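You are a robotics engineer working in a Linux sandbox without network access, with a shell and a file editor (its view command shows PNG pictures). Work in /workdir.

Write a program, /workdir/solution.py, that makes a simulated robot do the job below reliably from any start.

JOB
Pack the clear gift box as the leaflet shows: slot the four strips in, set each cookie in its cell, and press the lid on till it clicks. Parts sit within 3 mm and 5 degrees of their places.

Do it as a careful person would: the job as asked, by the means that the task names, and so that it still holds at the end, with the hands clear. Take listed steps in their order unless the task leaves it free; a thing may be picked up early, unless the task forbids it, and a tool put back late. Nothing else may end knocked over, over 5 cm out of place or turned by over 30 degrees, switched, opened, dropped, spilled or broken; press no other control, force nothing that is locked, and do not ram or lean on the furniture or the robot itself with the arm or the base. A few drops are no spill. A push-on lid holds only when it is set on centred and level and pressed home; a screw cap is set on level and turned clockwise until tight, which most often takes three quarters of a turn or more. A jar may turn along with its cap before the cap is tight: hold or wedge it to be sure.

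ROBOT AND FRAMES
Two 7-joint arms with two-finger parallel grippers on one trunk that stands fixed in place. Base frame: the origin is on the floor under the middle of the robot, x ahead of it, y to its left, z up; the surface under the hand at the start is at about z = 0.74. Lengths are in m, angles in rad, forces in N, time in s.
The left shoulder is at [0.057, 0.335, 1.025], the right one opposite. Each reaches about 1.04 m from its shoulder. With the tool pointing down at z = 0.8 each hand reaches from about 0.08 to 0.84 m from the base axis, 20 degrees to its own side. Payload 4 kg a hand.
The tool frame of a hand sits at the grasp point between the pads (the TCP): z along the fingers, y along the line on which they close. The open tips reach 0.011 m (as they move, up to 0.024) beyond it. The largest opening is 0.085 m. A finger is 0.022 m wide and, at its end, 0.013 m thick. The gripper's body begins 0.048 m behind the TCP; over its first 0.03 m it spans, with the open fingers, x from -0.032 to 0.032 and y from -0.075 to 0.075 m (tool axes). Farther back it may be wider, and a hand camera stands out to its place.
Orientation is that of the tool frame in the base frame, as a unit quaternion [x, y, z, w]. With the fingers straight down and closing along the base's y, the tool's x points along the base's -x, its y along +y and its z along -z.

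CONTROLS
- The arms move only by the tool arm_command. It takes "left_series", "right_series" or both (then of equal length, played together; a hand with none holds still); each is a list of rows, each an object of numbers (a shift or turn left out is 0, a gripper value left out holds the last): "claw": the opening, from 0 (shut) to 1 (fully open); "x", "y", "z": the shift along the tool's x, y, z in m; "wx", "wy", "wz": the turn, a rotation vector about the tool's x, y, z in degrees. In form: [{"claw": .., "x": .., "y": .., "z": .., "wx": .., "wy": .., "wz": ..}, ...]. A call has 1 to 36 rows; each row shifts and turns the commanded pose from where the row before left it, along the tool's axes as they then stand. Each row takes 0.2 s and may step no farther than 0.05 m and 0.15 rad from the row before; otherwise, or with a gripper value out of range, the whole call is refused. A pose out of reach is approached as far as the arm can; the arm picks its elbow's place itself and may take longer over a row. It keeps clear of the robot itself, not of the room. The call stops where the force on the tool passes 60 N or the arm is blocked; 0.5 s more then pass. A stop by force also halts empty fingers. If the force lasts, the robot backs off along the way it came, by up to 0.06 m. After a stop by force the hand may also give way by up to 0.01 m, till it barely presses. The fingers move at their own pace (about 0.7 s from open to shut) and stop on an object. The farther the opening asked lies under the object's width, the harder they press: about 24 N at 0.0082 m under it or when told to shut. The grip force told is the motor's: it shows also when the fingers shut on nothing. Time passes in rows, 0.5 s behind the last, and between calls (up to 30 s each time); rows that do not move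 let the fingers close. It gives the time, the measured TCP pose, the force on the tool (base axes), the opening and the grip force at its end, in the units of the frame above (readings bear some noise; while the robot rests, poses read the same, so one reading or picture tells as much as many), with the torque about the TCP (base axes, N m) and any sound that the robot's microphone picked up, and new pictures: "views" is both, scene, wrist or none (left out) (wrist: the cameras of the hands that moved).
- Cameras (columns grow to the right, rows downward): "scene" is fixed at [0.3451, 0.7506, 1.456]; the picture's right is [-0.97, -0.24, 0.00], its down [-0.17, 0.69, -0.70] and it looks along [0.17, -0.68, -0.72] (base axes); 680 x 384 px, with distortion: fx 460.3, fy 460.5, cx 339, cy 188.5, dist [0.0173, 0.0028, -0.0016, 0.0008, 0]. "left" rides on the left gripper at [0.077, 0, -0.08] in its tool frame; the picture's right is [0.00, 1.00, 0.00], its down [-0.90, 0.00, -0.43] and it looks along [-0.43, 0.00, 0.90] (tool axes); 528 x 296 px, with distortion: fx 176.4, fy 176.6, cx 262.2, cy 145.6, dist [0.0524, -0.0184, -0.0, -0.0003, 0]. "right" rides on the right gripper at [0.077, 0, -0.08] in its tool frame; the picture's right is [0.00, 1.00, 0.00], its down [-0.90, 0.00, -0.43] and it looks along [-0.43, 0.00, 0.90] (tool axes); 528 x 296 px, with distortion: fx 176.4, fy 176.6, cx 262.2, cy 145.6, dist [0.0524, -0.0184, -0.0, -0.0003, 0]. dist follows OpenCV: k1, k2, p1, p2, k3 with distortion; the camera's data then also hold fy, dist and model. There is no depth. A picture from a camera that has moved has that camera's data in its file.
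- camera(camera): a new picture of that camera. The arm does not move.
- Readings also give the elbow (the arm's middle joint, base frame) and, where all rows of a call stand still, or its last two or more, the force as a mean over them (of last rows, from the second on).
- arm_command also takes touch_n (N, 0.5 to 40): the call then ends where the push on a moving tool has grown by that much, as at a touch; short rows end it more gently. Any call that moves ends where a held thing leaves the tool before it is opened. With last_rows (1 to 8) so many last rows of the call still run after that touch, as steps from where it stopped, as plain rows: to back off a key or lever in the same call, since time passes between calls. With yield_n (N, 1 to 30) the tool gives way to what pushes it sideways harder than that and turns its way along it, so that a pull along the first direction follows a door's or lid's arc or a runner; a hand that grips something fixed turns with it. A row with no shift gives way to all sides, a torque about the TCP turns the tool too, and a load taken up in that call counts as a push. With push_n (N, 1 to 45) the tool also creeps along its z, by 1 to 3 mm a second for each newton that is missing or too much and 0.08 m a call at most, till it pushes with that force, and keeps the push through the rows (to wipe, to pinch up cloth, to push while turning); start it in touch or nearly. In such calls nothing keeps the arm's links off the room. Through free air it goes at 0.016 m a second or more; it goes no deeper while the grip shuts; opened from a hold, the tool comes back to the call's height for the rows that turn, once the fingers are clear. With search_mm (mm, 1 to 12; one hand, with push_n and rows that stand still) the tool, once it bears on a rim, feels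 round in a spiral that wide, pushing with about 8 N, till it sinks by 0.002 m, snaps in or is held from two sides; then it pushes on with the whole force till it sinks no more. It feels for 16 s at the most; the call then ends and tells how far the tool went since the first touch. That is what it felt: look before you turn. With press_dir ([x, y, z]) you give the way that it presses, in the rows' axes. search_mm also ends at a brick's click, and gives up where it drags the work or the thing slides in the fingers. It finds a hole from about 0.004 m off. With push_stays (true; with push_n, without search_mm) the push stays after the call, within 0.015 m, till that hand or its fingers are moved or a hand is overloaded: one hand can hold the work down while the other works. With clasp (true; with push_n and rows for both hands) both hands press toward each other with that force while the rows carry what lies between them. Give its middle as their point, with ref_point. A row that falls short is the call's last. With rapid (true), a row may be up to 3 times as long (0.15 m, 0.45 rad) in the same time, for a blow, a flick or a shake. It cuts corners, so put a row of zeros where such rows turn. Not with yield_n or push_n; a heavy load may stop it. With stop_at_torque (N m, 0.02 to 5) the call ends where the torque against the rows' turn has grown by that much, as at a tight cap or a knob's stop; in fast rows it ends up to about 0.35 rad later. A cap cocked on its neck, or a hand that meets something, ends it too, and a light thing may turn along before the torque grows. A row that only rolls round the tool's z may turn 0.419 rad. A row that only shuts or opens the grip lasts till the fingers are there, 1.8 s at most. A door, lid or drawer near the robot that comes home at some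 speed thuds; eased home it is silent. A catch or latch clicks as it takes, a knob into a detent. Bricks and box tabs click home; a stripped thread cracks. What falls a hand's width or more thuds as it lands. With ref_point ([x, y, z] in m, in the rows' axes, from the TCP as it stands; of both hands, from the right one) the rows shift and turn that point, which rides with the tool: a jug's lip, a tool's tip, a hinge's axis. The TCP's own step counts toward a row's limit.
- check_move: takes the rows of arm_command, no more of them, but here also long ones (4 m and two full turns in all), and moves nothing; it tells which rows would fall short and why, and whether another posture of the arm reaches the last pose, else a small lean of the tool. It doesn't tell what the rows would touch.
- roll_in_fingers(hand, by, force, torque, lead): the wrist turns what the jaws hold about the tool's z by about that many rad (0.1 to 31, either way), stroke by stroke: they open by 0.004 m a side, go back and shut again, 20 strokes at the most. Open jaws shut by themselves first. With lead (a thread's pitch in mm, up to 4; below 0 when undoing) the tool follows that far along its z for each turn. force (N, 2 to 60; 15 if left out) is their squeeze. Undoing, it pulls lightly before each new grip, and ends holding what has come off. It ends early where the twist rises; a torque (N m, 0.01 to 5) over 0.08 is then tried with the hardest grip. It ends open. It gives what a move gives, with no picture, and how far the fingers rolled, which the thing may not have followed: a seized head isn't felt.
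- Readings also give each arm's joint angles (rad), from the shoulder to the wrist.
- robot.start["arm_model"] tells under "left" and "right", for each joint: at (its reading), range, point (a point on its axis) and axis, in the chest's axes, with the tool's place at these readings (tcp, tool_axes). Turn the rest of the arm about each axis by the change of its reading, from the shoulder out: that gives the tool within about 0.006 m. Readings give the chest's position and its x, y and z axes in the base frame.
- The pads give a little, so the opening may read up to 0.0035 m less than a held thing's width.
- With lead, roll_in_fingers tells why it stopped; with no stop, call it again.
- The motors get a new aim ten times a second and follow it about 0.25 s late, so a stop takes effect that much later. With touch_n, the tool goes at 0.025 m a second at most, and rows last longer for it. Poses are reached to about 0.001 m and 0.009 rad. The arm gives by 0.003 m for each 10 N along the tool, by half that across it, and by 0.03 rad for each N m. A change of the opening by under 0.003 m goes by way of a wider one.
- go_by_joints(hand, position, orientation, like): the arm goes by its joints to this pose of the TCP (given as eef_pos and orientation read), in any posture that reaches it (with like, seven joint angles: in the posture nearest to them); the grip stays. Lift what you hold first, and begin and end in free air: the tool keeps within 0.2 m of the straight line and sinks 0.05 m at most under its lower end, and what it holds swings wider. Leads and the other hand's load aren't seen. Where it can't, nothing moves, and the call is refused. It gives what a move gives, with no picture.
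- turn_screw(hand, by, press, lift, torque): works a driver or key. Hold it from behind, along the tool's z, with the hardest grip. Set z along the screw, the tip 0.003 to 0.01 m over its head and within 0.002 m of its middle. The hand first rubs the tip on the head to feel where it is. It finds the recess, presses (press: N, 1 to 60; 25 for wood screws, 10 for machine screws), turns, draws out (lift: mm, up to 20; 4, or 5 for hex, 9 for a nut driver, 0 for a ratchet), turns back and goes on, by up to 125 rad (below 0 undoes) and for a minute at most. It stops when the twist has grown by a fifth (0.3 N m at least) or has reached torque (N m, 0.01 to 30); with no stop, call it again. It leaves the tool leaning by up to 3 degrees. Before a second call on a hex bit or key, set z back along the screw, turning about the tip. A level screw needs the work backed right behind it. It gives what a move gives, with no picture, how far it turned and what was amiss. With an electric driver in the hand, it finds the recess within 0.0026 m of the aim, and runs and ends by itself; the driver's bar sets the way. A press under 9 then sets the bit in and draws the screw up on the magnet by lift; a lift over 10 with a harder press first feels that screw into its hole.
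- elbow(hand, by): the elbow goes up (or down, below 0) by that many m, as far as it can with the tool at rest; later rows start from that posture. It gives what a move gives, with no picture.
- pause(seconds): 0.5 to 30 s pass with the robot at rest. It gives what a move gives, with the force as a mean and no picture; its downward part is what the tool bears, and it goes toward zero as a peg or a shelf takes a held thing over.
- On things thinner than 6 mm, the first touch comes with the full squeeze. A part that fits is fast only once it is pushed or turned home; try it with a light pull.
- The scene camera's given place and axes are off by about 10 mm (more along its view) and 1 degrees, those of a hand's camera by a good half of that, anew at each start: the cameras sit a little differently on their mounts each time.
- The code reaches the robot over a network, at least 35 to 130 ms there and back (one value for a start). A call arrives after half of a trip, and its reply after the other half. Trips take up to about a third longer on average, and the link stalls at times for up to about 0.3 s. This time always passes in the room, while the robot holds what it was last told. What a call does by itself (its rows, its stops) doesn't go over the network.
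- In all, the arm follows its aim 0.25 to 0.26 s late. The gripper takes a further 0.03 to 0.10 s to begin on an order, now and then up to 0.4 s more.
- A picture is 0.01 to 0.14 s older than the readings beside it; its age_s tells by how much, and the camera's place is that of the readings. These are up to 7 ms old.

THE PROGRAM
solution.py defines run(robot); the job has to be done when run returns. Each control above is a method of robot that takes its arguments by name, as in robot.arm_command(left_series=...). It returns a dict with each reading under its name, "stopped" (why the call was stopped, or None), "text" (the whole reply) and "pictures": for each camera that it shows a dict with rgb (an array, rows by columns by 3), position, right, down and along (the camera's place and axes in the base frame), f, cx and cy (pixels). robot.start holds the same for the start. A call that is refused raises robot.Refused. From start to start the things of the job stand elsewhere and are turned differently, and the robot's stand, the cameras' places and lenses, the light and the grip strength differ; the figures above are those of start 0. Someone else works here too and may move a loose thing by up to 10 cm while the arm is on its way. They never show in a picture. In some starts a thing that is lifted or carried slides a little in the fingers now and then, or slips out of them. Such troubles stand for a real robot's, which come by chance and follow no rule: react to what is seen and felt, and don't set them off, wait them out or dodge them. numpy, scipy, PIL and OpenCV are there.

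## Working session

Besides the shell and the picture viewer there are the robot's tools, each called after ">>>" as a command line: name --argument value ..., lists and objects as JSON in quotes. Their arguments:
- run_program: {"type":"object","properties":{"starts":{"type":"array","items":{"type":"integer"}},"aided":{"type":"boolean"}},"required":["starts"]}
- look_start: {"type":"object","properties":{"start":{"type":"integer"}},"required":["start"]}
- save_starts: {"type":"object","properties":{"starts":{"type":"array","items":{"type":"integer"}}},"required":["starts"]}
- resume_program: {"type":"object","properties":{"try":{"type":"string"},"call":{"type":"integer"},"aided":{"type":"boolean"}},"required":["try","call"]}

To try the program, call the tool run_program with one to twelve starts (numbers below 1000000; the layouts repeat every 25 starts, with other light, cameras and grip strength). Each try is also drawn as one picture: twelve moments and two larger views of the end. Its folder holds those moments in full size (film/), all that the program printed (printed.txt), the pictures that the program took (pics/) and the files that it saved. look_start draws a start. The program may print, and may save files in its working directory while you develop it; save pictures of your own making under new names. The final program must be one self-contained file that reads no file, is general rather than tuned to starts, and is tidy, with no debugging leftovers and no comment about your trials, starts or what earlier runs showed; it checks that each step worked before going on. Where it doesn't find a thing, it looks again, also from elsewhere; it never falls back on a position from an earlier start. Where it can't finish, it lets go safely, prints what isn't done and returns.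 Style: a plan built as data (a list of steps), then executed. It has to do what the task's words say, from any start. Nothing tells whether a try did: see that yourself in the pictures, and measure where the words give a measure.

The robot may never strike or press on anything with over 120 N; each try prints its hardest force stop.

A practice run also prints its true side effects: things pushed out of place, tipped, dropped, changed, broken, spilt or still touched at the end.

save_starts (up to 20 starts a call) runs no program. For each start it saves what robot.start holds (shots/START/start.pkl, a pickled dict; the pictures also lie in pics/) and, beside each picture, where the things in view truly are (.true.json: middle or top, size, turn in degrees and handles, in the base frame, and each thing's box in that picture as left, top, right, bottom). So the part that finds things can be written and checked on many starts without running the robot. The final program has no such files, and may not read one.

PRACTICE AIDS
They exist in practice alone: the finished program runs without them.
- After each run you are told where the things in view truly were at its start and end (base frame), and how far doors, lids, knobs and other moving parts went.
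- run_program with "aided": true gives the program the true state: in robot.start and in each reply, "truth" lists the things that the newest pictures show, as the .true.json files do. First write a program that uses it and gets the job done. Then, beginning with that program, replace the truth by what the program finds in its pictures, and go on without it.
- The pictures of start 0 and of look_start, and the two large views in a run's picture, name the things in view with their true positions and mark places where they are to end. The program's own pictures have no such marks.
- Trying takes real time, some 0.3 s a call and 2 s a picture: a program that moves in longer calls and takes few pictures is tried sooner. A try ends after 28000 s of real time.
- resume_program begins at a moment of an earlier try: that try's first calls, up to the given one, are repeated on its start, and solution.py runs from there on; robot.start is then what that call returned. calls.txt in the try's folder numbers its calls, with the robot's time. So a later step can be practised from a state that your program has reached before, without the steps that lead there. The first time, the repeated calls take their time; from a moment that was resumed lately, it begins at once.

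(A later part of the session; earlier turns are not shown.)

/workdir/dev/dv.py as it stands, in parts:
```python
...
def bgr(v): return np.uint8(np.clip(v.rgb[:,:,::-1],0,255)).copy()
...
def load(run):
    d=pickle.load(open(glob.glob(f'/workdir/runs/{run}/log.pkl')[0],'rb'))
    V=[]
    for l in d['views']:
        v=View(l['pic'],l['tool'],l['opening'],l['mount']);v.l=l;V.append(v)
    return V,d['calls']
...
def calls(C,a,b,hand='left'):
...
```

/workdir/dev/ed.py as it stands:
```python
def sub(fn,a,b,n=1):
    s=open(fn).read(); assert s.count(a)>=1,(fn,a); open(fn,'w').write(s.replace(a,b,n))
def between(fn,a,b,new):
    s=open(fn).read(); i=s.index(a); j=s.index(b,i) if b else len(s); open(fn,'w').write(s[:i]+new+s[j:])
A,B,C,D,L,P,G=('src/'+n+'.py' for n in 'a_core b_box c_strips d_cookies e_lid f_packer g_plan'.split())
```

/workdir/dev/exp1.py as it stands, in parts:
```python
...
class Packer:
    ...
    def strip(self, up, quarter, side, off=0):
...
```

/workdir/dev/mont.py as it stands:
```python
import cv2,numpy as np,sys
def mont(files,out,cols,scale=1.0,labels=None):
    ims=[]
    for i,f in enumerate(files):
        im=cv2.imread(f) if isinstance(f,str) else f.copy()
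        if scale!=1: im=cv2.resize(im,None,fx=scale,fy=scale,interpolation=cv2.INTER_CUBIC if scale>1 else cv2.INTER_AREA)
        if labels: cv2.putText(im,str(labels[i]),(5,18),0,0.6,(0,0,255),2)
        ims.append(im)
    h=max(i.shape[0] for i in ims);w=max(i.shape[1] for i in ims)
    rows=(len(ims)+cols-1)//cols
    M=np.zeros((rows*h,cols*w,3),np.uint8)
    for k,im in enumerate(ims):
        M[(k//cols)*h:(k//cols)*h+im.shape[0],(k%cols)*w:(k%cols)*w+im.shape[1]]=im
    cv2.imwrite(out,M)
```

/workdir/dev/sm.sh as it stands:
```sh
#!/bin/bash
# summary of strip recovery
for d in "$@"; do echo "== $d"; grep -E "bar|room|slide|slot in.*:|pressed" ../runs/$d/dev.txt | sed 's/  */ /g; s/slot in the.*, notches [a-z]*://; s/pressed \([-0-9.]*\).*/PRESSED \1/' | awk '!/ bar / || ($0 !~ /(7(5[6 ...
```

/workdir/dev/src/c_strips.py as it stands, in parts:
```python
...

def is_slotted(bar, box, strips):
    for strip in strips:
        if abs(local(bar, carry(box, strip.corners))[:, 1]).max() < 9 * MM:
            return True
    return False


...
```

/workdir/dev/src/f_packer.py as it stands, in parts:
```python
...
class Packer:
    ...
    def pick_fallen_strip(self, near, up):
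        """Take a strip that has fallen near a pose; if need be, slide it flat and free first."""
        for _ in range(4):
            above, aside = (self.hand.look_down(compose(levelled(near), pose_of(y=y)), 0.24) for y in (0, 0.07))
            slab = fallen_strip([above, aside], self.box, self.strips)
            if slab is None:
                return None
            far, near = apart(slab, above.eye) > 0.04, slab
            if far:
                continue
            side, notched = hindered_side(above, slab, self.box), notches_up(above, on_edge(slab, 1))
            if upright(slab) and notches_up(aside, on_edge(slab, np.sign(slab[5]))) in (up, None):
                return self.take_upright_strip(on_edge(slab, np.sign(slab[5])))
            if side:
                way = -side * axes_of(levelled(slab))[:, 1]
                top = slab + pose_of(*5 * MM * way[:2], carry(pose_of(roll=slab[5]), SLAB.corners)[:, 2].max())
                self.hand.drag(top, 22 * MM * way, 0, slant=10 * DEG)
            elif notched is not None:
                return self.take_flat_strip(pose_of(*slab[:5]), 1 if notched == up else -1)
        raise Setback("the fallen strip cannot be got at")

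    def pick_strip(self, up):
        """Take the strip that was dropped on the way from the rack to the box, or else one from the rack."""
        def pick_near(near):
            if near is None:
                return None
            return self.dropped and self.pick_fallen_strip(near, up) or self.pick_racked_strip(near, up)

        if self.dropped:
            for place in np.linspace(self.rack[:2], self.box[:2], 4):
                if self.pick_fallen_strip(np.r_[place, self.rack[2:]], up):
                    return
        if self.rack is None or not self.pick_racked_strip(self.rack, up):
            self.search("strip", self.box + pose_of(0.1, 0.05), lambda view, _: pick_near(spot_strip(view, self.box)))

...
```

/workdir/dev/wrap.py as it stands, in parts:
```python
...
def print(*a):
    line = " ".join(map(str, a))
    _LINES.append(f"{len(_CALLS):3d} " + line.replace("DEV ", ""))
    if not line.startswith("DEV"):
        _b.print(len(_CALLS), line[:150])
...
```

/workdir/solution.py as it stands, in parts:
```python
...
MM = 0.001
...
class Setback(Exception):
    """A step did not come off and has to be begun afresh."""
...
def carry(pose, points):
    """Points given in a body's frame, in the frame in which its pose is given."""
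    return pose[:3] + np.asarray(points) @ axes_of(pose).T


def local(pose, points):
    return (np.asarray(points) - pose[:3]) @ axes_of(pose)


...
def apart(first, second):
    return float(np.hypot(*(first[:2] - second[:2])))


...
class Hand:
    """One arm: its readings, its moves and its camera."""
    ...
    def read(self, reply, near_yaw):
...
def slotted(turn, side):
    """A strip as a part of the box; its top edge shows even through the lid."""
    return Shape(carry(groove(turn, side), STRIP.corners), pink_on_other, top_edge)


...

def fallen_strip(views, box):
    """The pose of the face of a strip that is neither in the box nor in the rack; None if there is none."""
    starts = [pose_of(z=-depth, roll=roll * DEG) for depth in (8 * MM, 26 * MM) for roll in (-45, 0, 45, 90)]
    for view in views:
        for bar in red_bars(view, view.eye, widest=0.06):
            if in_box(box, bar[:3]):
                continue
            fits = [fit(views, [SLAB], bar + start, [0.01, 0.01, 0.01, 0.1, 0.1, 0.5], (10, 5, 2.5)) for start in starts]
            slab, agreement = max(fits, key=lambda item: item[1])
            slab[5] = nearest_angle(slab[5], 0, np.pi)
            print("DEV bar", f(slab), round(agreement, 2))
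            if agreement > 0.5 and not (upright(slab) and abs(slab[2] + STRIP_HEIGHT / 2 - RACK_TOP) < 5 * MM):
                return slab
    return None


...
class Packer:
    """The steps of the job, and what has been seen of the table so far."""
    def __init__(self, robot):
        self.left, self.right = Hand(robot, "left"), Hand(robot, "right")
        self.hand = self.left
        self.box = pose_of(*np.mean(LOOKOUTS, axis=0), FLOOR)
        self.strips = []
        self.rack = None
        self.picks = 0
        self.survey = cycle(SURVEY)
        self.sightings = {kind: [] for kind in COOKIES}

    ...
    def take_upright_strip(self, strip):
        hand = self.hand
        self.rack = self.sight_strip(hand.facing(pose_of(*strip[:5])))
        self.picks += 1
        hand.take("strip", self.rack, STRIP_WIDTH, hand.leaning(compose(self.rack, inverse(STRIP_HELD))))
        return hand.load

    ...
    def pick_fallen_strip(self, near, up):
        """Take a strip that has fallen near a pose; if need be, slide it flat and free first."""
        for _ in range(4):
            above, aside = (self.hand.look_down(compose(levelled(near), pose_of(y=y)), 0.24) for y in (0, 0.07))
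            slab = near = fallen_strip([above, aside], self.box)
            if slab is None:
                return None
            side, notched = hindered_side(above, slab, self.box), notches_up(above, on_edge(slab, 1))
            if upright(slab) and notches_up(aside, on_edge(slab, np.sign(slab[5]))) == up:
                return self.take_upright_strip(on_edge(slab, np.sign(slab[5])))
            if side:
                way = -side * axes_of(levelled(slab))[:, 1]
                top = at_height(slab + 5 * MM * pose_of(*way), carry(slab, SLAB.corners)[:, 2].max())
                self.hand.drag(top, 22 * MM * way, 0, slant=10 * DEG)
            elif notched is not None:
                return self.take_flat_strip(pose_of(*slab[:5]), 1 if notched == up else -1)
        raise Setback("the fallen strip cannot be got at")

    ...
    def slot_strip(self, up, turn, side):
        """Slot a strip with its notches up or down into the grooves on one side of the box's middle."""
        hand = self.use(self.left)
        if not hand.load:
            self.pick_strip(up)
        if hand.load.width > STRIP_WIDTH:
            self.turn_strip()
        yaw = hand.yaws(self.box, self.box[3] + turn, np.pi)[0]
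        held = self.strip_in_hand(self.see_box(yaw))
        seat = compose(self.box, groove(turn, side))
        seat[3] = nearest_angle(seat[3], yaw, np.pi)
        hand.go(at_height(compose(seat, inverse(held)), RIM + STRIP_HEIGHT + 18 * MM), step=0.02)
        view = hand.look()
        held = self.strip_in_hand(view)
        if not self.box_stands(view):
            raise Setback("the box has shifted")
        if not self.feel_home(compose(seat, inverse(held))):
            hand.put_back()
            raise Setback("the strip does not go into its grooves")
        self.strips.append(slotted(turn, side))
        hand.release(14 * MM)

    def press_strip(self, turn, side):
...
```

```bash
cd /workdir/dev; cat > e1.py <<'E'
from ed import *
sub(P,"        self.picks = 0\n","        self.astray = False\n")
sub(P,"        self.picks += 1\n","        self.astray = True\n")
sub(P,"return self.dropped and self.pick_fallen","return self.rack is not None and self.pick_fallen")
sub(P,"        if self.dropped:\n","        if self.astray:\n")
sub(P,"        self.strips.append(slotted(turn, side))\n","        self.strips.append(slotted(turn, side))\n        self.astray = False\n")
sub(P,'''        for _ in range(4):
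            above, aside''','''        for _ in range(5):
            above, aside''')
sub(P,'''            slab = fallen_strip([above, aside], self.box, self.strips)
            if slab is None:
                return None
            far, near = apart(slab, above.eye) > 0.04, slab
            if far:
                continue
''','''            slab = fallen_strip([above, aside], self.box, self.strips)
            if slab is None:
                return None
            aimed, near = near, slab
            if apart(slab, aimed) > 0.03:
                continue
''')
between(C,'def is_slotted','def fallen_strip','''def is_slotted(bar, box, strips):
    return any(abs(local(bar, carry(box, strip.corners))[:, 1]).max() < 9 * MM for strip in strips)


''')
E
python e1.py; cat > drop2.py <<'E'


# ---- development: let each strip fall once on its way to the box, stop after the strips
PLAN = PLAN[:11]
_dropped, _armed = set(), []
_slot = Packer.pick_strip
def _pick(self, up):
    _slot(self, up)
    k = len(self.strips)
    if k not in _dropped:
        _dropped.add(k)
        _armed.append(np.random.default_rng(int(self.box[0] * 1e6) + k).uniform(0.15, 1.0))
Packer.pick_strip = _pick
_command = Hand.command
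def _cmd(self, rows, near_yaw, **options):
    if _armed and len(rows) > 7:
        share = _armed.pop()
        k = int(share * (len(rows) - 5))
        rows = [dict(r) for r in rows[:k + 4]]
        rows[k]["claw"] = 0.12
        _command(self, rows, near_yaw, **options)
        self.aim = self.pose.copy()
        print("DEV DROPPED", round(share, 2))
        raise Setback("dropped")
    _command(self, rows, near_yaw, **options)
Hand.command = _cmd
E
cat src/*.py wrap.py drop2.py > ../solution.py; python -c "import ast;ast.parse(open('../solution.py').read())"
```

```text
(no output)
```

>>> run_program --starts '[66,51,52,54,57,58]' --aided true

```text
start 66: the program ran to its end; ended at 647 s after 274 calls; force stops 0; side effects: none; picture: runs/029_start66/film.png
truly, at the start (base frame, m): clear gift box middle [0.503, 0.126, 0.758], turned 175.0 degrees; red divider strip middle [0.663, 0.232, 0.76], turned -101.0 degrees; red divider strip middle [0.696, 0.226, 0.76], turned -101.0 degrees; red divider strip middle [0.728, 0.22, 0.76], turned -101.0 degrees; red divider strip middle [0.76, 0.213, 0.76], turned -101.0 degrees; white sugar cookie middle [0.413, -0.107, 0.753], turned 69.0 degrees; yellow pineapple cookie middle [0.681, -0.028, 0.757], turned -2.0 degrees; yellow pineapple cookie middle [0.654, -0.179, 0.753], turned -180.0 degrees; yellow pineapple cookie middle [0.765, 0.07, 0.753], turned -58.0 degrees; yellow pineapple cookie middle [0.755, -0.198, 0.753], turned -134.0 degrees; brown cocoa cookie middle [0.577, -0.174, 0.753], turned 66.0 degrees; brown cocoa cookie middle [0.738, -0.066, 0.757], turned -50.0 degrees; brown cocoa cookie middle [0.601, -0.023, 0.757], turned -17.0 degrees; brown cocoa cookie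 middle [0.659, 0.057, 0.753], turned 46.0 degrees; clear square lid middle [0.516, 0.337, 0.76], turned 171.0 degrees; yellow fluted disc middle [0.497, -0.281, 0.761], turned -90.0 degrees
truly, at the end (base frame, m): clear gift box middle [0.506, 0.125, 0.758], turned 175.0 degrees; red divider strip middle [0.557, 0.101, 0.779], turned 68.0 degrees; red divider strip middle [0.76, 0.213, 0.76], turned -101.0 degrees; red divider strip middle [0.532, 0.124, 0.756], turned -95.0 degrees; red divider strip middle [0.575, 0.156, 0.776], turned -165.0 degrees; yellow pineapple cookie middle [0.681, -0.028, 0.757], turned -2.0 degrees; yellow pineapple cookie middle [0.654, -0.179, 0.753], turned -180.0 degrees; yellow pineapple cookie middle [0.765, 0.07, 0.753], turned -58.0 degrees; yellow pineapple cookie middle [0.755, -0.198, 0.753], turned -134.0 degrees; brown cocoa cookie middle [0.577, -0.174, 0.753], turned 66.0 degrees; brown cocoa cookie middle [0.738, -0.066, 0.757], turned -50.0 degrees; brown cocoa cookie middle [0.601, -0.023, 0.757], turned -17.0 degrees; brown cocoa cookie middle [0.659, 0.057, 0.753], turned 46.0 degrees; clear square lid middle [0.516, 0.337, 0.76], turned 171.0 degrees; green dotted ring middle [0.497, -0.453, 0.765], turned -90.0 degrees; yellow fluted disc middle [0.497, -0.367, 0.761], turned -90.0 degrees
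49 slot in the near strip, notches up: dropped
99 slot in the far strip, notches up: dropped
154 slot in the left strip, notches down: dropped
205 slot in the left strip, notches down: no box was found
225 slot in the left strip, notches down: no box was found
245 slot in the left strip, notches down: no box was found
265 slot in the left strip, notches down: no box was found
274 Not done: slot in the left strip, notches down; press down the left strip, notches down; slot in the right strip, notches down; press down the right s

start 51: the program ran to its end; ended at 377 s after 185 calls; force stops 0; side effects: none; picture: runs/029_start51/film.png
truly, at the start (base frame, m): clear gift box middle [0.358, -0.011, 0.758], turned -90.0 degrees; red divider strip middle [0.521, 0.102, 0.76], turned -76.0 degrees; red divider strip middle [0.553, 0.11, 0.76], turned -76.0 degrees; red divider strip middle [0.585, 0.118, 0.76], turned -76.0 degrees; red divider strip middle [0.617, 0.127, 0.76], turned -76.0 degrees; white sugar cookie middle [0.499, -0.011, 0.753], turned 19.0 degrees; yellow pineapple cookie middle [0.565, -0.187, 0.757], turned -25.0 degrees; yellow pineapple cookie middle [0.381, -0.21, 0.757], turned 165.0 degrees; yellow pineapple cookie middle [0.329, -0.327, 0.753], turned -138.0 degrees; yellow pineapple cookie middle [0.452, -0.181, 0.757], turned -130.0 degrees; brown cocoa cookie middle [0.264, -0.259, 0.753], turned 110.0 degrees; brown cocoa cookie middle [0.725, -0.28, 0.753], turned -175.0 degrees; brown cocoa cookie middle [0.512, -0.331, 0.753], turned 151.0 degrees; brown cocoa cookie middle [0.636, -0.327, 0.753], turned -167.0 degrees; clear square lid middle [0.361, 0.188, 0.76], turned -96.0 degrees; long cookie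 tray middle [0.458, -0.207, 0.744], turned -90.0 degrees
truly, at the end (base frame, m): clear gift box middle [0.357, -0.012, 0.758], turned -90.0 degrees; red divider strip middle [0.464, 0.067, 0.741], turned -84.0 degrees; red divider strip middle [0.553, 0.11, 0.76], turned -76.0 degrees; red divider strip middle [0.585, 0.118, 0.76], turned -76.0 degrees; red divider strip middle [0.617, 0.127, 0.76], turned -76.0 degrees; white sugar cookie middle [0.499, -0.011, 0.753], turned 19.0 degrees; yellow pineapple cookie middle [0.565, -0.187, 0.757], turned -25.0 degrees; yellow pineapple cookie middle [0.329, -0.327, 0.753], turned -138.0 degrees; yellow pineapple cookie middle [0.452, -0.181, 0.757], turned -130.0 degrees; brown cocoa cookie middle [0.725, -0.28, 0.753], turned -175.0 degrees; brown cocoa cookie middle [0.512, -0.331, 0.753], turned 151.0 degrees; brown cocoa cookie middle [0.636, -0.327, 0.753], turned -167.0 degrees; clear square lid middle [0.361, 0.188, 0.76], turned -96.0 degrees; yellow fluted disc middle [0.347, -0.431, 0.761], turned -90.0 degrees; yellow fluted disc middle [0.347, -0.517, 0.761], turned -90.0 degrees; blue grooved ring middle [0.433, -0.431, 0.765], turned -90.0 degrees
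49 slot in the near strip, notches up: dropped
82 slot in the near strip, notches up: the fallen strip cannot be got at
116 slot in the near strip, notches up: the fallen strip cannot be got at
150 slot in the near strip, notches up: the fallen strip cannot be got at
184 slot in the near strip, notches up: the fallen strip cannot be got at
185 Not done: slot in the near strip, notches up; press down the near strip, notches up; slot in the far strip, notches up; press down the far strip, notc

start 52: the program ran to its end; ended at 539 s after 229 calls; force stops 0; side effects: none; picture: runs/029_start52/film.png
truly, at the start (base frame, m): clear gift box middle [0.426, 0.082, 0.758], turned -98.0 degrees; red divider strip middle [0.557, 0.163, 0.76], turned -98.0 degrees; red divider strip middle [0.59, 0.158, 0.76], turned -98.0 degrees; red divider strip middle [0.623, 0.154, 0.76], turned -98.0 degrees; red divider strip middle [0.655, 0.15, 0.76], turned -98.0 degrees; white sugar cookie middle [0.494, -0.134, 0.757], turned -116.0 degrees; yellow pineapple cookie middle [0.553, 0.038, 0.753], turned -177.0 degrees; yellow pineapple cookie middle [0.372, -0.233, 0.753], turned 81.0 degrees; yellow pineapple cookie middle [0.768, -0.18, 0.753], turned -115.0 degrees; yellow pineapple cookie middle [0.549, -0.234, 0.753], turned -146.0 degrees; brown cocoa cookie middle [0.368, -0.091, 0.757], turned 46.0 degrees; brown cocoa cookie middle [0.415, -0.153, 0.757], turned 81.0 degrees; brown cocoa cookie middle [0.635, -0.249, 0.753], turned -65.0 degrees; brown cocoa cookie middle [0.651, 0.015, 0.753], turned -39.0 degrees; clear square lid middle [0.419, 0.302, 0.76], turned 5.0 degrees; blue grooved ring middle [0.483, -0.331, 0.765], turned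 -90.0 degrees
truly, at the end (base frame, m): clear gift box middle [0.428, 0.085, 0.758], turned -99.0 degrees; red divider strip middle [0.402, 0.089, 0.756], turned -99.0 degrees; red divider strip middle [0.454, 0.081, 0.756], turned -99.0 degrees; red divider strip middle [0.432, 0.111, 0.756], turned -9.0 degrees; red divider strip middle [0.424, 0.059, 0.756], turned -9.0 degrees; white sugar cookie middle [0.494, -0.134, 0.757], turned -116.0 degrees; yellow pineapple cookie middle [0.553, 0.038, 0.753], turned -177.0 degrees; yellow pineapple cookie middle [0.372, -0.233, 0.753], turned 81.0 degrees; yellow pineapple cookie middle [0.768, -0.18, 0.753], turned -115.0 degrees; yellow pineapple cookie middle [0.549, -0.234, 0.753], turned -146.0 degrees; brown cocoa cookie middle [0.368, -0.091, 0.757], turned 46.0 degrees; brown cocoa cookie middle [0.415, -0.153, 0.757], turned 81.0 degrees; brown cocoa cookie middle [0.635, -0.249, 0.753], turned -65.0 degrees; brown cocoa cookie middle [0.651, 0.015, 0.753], turned -39.0 degrees; clear square lid middle [0.419, 0.302, 0.76], turned 5.0 degrees; green dotted ring middle [0.397, -0.503, 0.765], turned -90.0 degrees
49 slot in the near strip, notches up: dropped
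100 slot in the far strip, notches up: dropped
150 slot in the left strip, notches down: dropped
203 slot in the right strip, notches down: dropped
229 The box is packed and shut.

start 54: the program ran to its end; ended at 396 s after 175 calls; force stops 0; side effects: none; picture: runs/029_start54/film.png
truly, at the start (base frame, m): clear gift box middle [0.373, 0.056, 0.758], turned -113.0 degrees; red divider strip middle [0.528, 0.182, 0.76], turned -108.0 degrees; red divider strip middle [0.56, 0.172, 0.76], turned -108.0 degrees; red divider strip middle [0.591, 0.162, 0.76], turned -108.0 degrees; red divider strip middle [0.623, 0.152, 0.76], turned -108.0 degrees; white sugar cookie middle [0.262, -0.09, 0.753], turned -108.0 degrees; yellow pineapple cookie middle [0.548, -0.202, 0.757], turned 31.0 degrees; yellow pineapple cookie middle [0.462, -0.18, 0.757], turned 98.0 degrees; yellow pineapple cookie middle [0.725, -0.189, 0.753], turned 96.0 degrees; yellow pineapple cookie middle [0.577, 0.019, 0.753], turned 135.0 degrees; brown cocoa cookie middle [0.395, -0.122, 0.757], turned 66.0 degrees; brown cocoa cookie middle [0.346, -0.273, 0.753], turned 109.0 degrees; brown cocoa cookie middle [0.65, -0.012, 0.753], turned 125.0 degrees; brown cocoa cookie middle [0.437, -0.272, 0.753], turned -68.0 degrees; clear square lid middle [0.38, 0.274, 0.76], turned 175.0 degrees; long cookie tray middle [0.458, -0.157, 0.744], turned -90.0 degrees
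truly, at the end (base frame, m): clear gift box middle [0.372, 0.056, 0.758], turned -113.0 degrees; red divider strip middle [0.347, 0.066, 0.756], turned -113.0 degrees; red divider strip middle [0.38, 0.078, 0.764], turned -119.0 degrees; red divider strip middle [0.591, 0.162, 0.76], turned -108.0 degrees; red divider strip middle [0.622, 0.152, 0.76], turned -108.0 degrees; white sugar cookie middle [0.262, -0.09, 0.753], turned -108.0 degrees; yellow pineapple cookie middle [0.577, 0.019, 0.753], turned 135.0 degrees; brown cocoa cookie middle [0.65, -0.012, 0.753], turned 125.0 degrees; clear square lid middle [0.38, 0.274, 0.76], turned 175.0 degrees; yellow fluted disc middle [0.347, -0.467, 0.761], turned -90.0 degrees; yellow fluted disc middle [0.433, -0.467, 0.761], turned -90.0 degrees; yellow fluted disc middle [0.347, -0.381, 0.761], turned -90.0 degrees; green dotted ring middle [0.347, -0.553, 0.765], turned -90.0 degrees; blue grooved ring middle [0.433, -0.381, 0.765], turned -90.0 degrees; small white board middle [0.413, 0.514, 0.743], turned -90.0 degrees; wooden peg board middle [0.433, -0.467, 0.751], turned -90.0 degrees
49 slot in the near strip, notches up: dropped
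95 slot in the far strip, notches up: dropped
114 slot in the far strip, notches up: the fingers met something beside the strip
134 slot in the far strip, notches up: the fingers met something beside the strip
154 slot in the far strip, notches up: the fingers met something beside the strip
174 slot in the far strip, notches up: the fingers met something beside the strip
175 Not done: slot in the far strip, notches up; press down the far strip, notches up; slot in the left strip, notches down; press down the left strip, no

start 57: the program ran to its end; ended at 526 s after 200 calls; force stops 0; side effects: none; picture: runs/029_start57/film.png
truly, at the start (base frame, m): clear gift box middle [0.482, 0.073, 0.758], turned -4.0 degrees; red divider strip middle [0.616, 0.188, 0.76], turned -92.0 degrees; red divider strip middle [0.649, 0.187, 0.76], turned -92.0 degrees; red divider strip middle [0.682, 0.185, 0.76], turned -92.0 degrees; red divider strip middle [0.715, 0.184, 0.76], turned -92.0 degrees; white sugar cookie middle [0.66, -0.305, 0.753], turned -69.0 degrees; yellow pineapple cookie middle [0.395, -0.257, 0.753], turned 90.0 degrees; yellow pineapple cookie middle [0.61, -0.023, 0.753], turned 151.0 degrees; yellow pineapple cookie middle [0.416, -0.111, 0.757], turned 172.0 degrees; yellow pineapple cookie middle [0.707, -0.045, 0.753], turned -79.0 degrees; brown cocoa cookie middle [0.531, -0.296, 0.753], turned 105.0 degrees; brown cocoa cookie middle [0.464, -0.303, 0.753], turned -178.0 degrees; brown cocoa cookie middle [0.498, -0.127, 0.757], turned 121.0 degrees; brown cocoa cookie middle [0.762, -0.023, 0.753], turned 98.0 degrees; clear square lid middle [0.495, 0.29, 0.76], turned -90.0 degrees; blue grooved ring middle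 [0.533, -0.381, 0.765], turned -90.0 degrees
truly, at the end (base frame, m): clear gift box middle [0.462, 0.07, 0.758], turned 4.0 degrees; red divider strip middle [0.569, 0.158, 0.741], turned -100.0 degrees; red divider strip middle [0.659, 0.186, 0.76], turned -91.0 degrees; red divider strip middle [0.692, 0.185, 0.76], turned -91.0 degrees; red divider strip middle [0.725, 0.184, 0.76], turned -91.0 degrees; white sugar cookie middle [0.66, -0.305, 0.753], turned -69.0 degrees; yellow pineapple cookie middle [0.395, -0.257, 0.753], turned 90.0 degrees; yellow pineapple cookie middle [0.416, -0.111, 0.757], turned 172.0 degrees; brown cocoa cookie middle [0.531, -0.296, 0.753], turned 105.0 degrees; brown cocoa cookie middle [0.464, -0.303, 0.753], turned -178.0 degrees; brown cocoa cookie middle [0.498, -0.127, 0.757], turned 121.0 degrees; brown cocoa cookie middle [0.762, -0.023, 0.753], turned 98.0 degrees; clear square lid middle [0.486, 0.293, 0.76], turned -94.0 degrees; cocoa dough round middle [0.438, 0.514, 0.758], turned -90.0 degrees; yellow fluted disc middle [0.447, -0.467, 0.761], turned -90.0 degrees; yellow fluted disc middle [0.447, -0.381, 0.761], turned -90.0 degrees
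49 slot in the near strip, notches up: dropped
86 slot in the near strip, notches up: the fallen strip cannot be got at
124 slot in the near strip, notches up: the fallen strip cannot be got at
161 slot in the near strip, notches up: the fallen strip cannot be got at
199 slot in the near strip, notches up: the fallen strip cannot be got at
200 Not done: slot in the near strip, notches up; press down the near strip, notches up; slot in the far strip, notches up; press down the far strip, notc

start 58: the program ran to its end; ended at 1069 s after 429 calls; force stops 0; side effects: none; picture: runs/029_start58/film.png
truly, at the start (base frame, m): clear gift box middle [0.372, 0.076, 0.758], turned -98.0 degrees; red divider strip middle [0.55, 0.126, 0.76], turned -86.0 degrees; red divider strip middle [0.583, 0.129, 0.76], turned -86.0 degrees; red divider strip middle [0.616, 0.131, 0.76], turned -86.0 degrees; red divider strip middle [0.649, 0.133, 0.76], turned -86.0 degrees; white sugar cookie middle [0.522, -0.122, 0.757], turned -113.0 degrees; yellow pineapple cookie middle [0.439, -0.279, 0.753], turned 162.0 degrees; yellow pineapple cookie middle [0.35, -0.199, 0.757], turned -153.0 degrees; yellow pineapple cookie middle [0.607, -0.292, 0.753], turned -99.0 degrees; yellow pineapple cookie middle [0.677, -0.163, 0.753], turned 137.0 degrees; brown cocoa cookie middle [0.271, -0.208, 0.753], turned 107.0 degrees; brown cocoa cookie middle [0.524, -0.289, 0.753], turned 119.0 degrees; brown cocoa cookie middle [0.317, -0.276, 0.753], turned -6.0 degrees; brown cocoa cookie middle [0.519, -0.018, 0.753], turned 80.0 degrees; clear square lid middle [0.416, 0.31, 0.76], turned 10.0 degrees; blue grooved ring middle [0.433, -0.381, 0.765], turned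 -90.0 degrees
truly, at the end (base frame, m): clear gift box middle [0.341, 0.021, 0.758], turned -97.0 degrees; red divider strip middle [0.315, 0.025, 0.756], turned -97.0 degrees; red divider strip middle [0.46, 0.095, 0.752], turned -92.0 degrees; red divider strip middle [0.615, 0.131, 0.76], turned -86.0 degrees; red divider strip middle [0.648, 0.133, 0.76], turned -86.0 degrees; white sugar cookie middle [0.522, -0.122, 0.757], turned -113.0 degrees; yellow pineapple cookie middle [0.439, -0.279, 0.753], turned 162.0 degrees; yellow pineapple cookie middle [0.35, -0.199, 0.757], turned -153.0 degrees; yellow pineapple cookie middle [0.607, -0.292, 0.753], turned -99.0 degrees; yellow pineapple cookie middle [0.677, -0.163, 0.753], turned 137.0 degrees; brown cocoa cookie middle [0.271, -0.208, 0.753], turned 107.0 degrees; brown cocoa cookie middle [0.524, -0.289, 0.753], turned 119.0 degrees; brown cocoa cookie middle [0.317, -0.276, 0.753], turned -6.0 degrees; brown cocoa cookie middle [0.519, -0.018, 0.753], turned 80.0 degrees; clear square lid middle [0.416, 0.31, 0.76], turned 10.0 degrees; yellow fluted disc middle [0.347, -0.467, 0.761], turned -90.0 degrees
22 measure the right camera on the box: the views of the box disagree
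66 slot in the near strip, notches up: dropped
116 slot in the far strip, notches up: dropped
191 slot in the far strip, notches up: the strip does not go into its grooves
270 slot in the far strip, notches up: the strip does not go into its grooves
349 slot in the far strip, notches up: the strip does not go into its grooves
428 slot in the far strip, notches up: the strip does not go into its grooves
429 Not done: slot in the far strip, notches up; press down the far strip, notches up; slot in the left strip, notches down; press down the left strip, no
```

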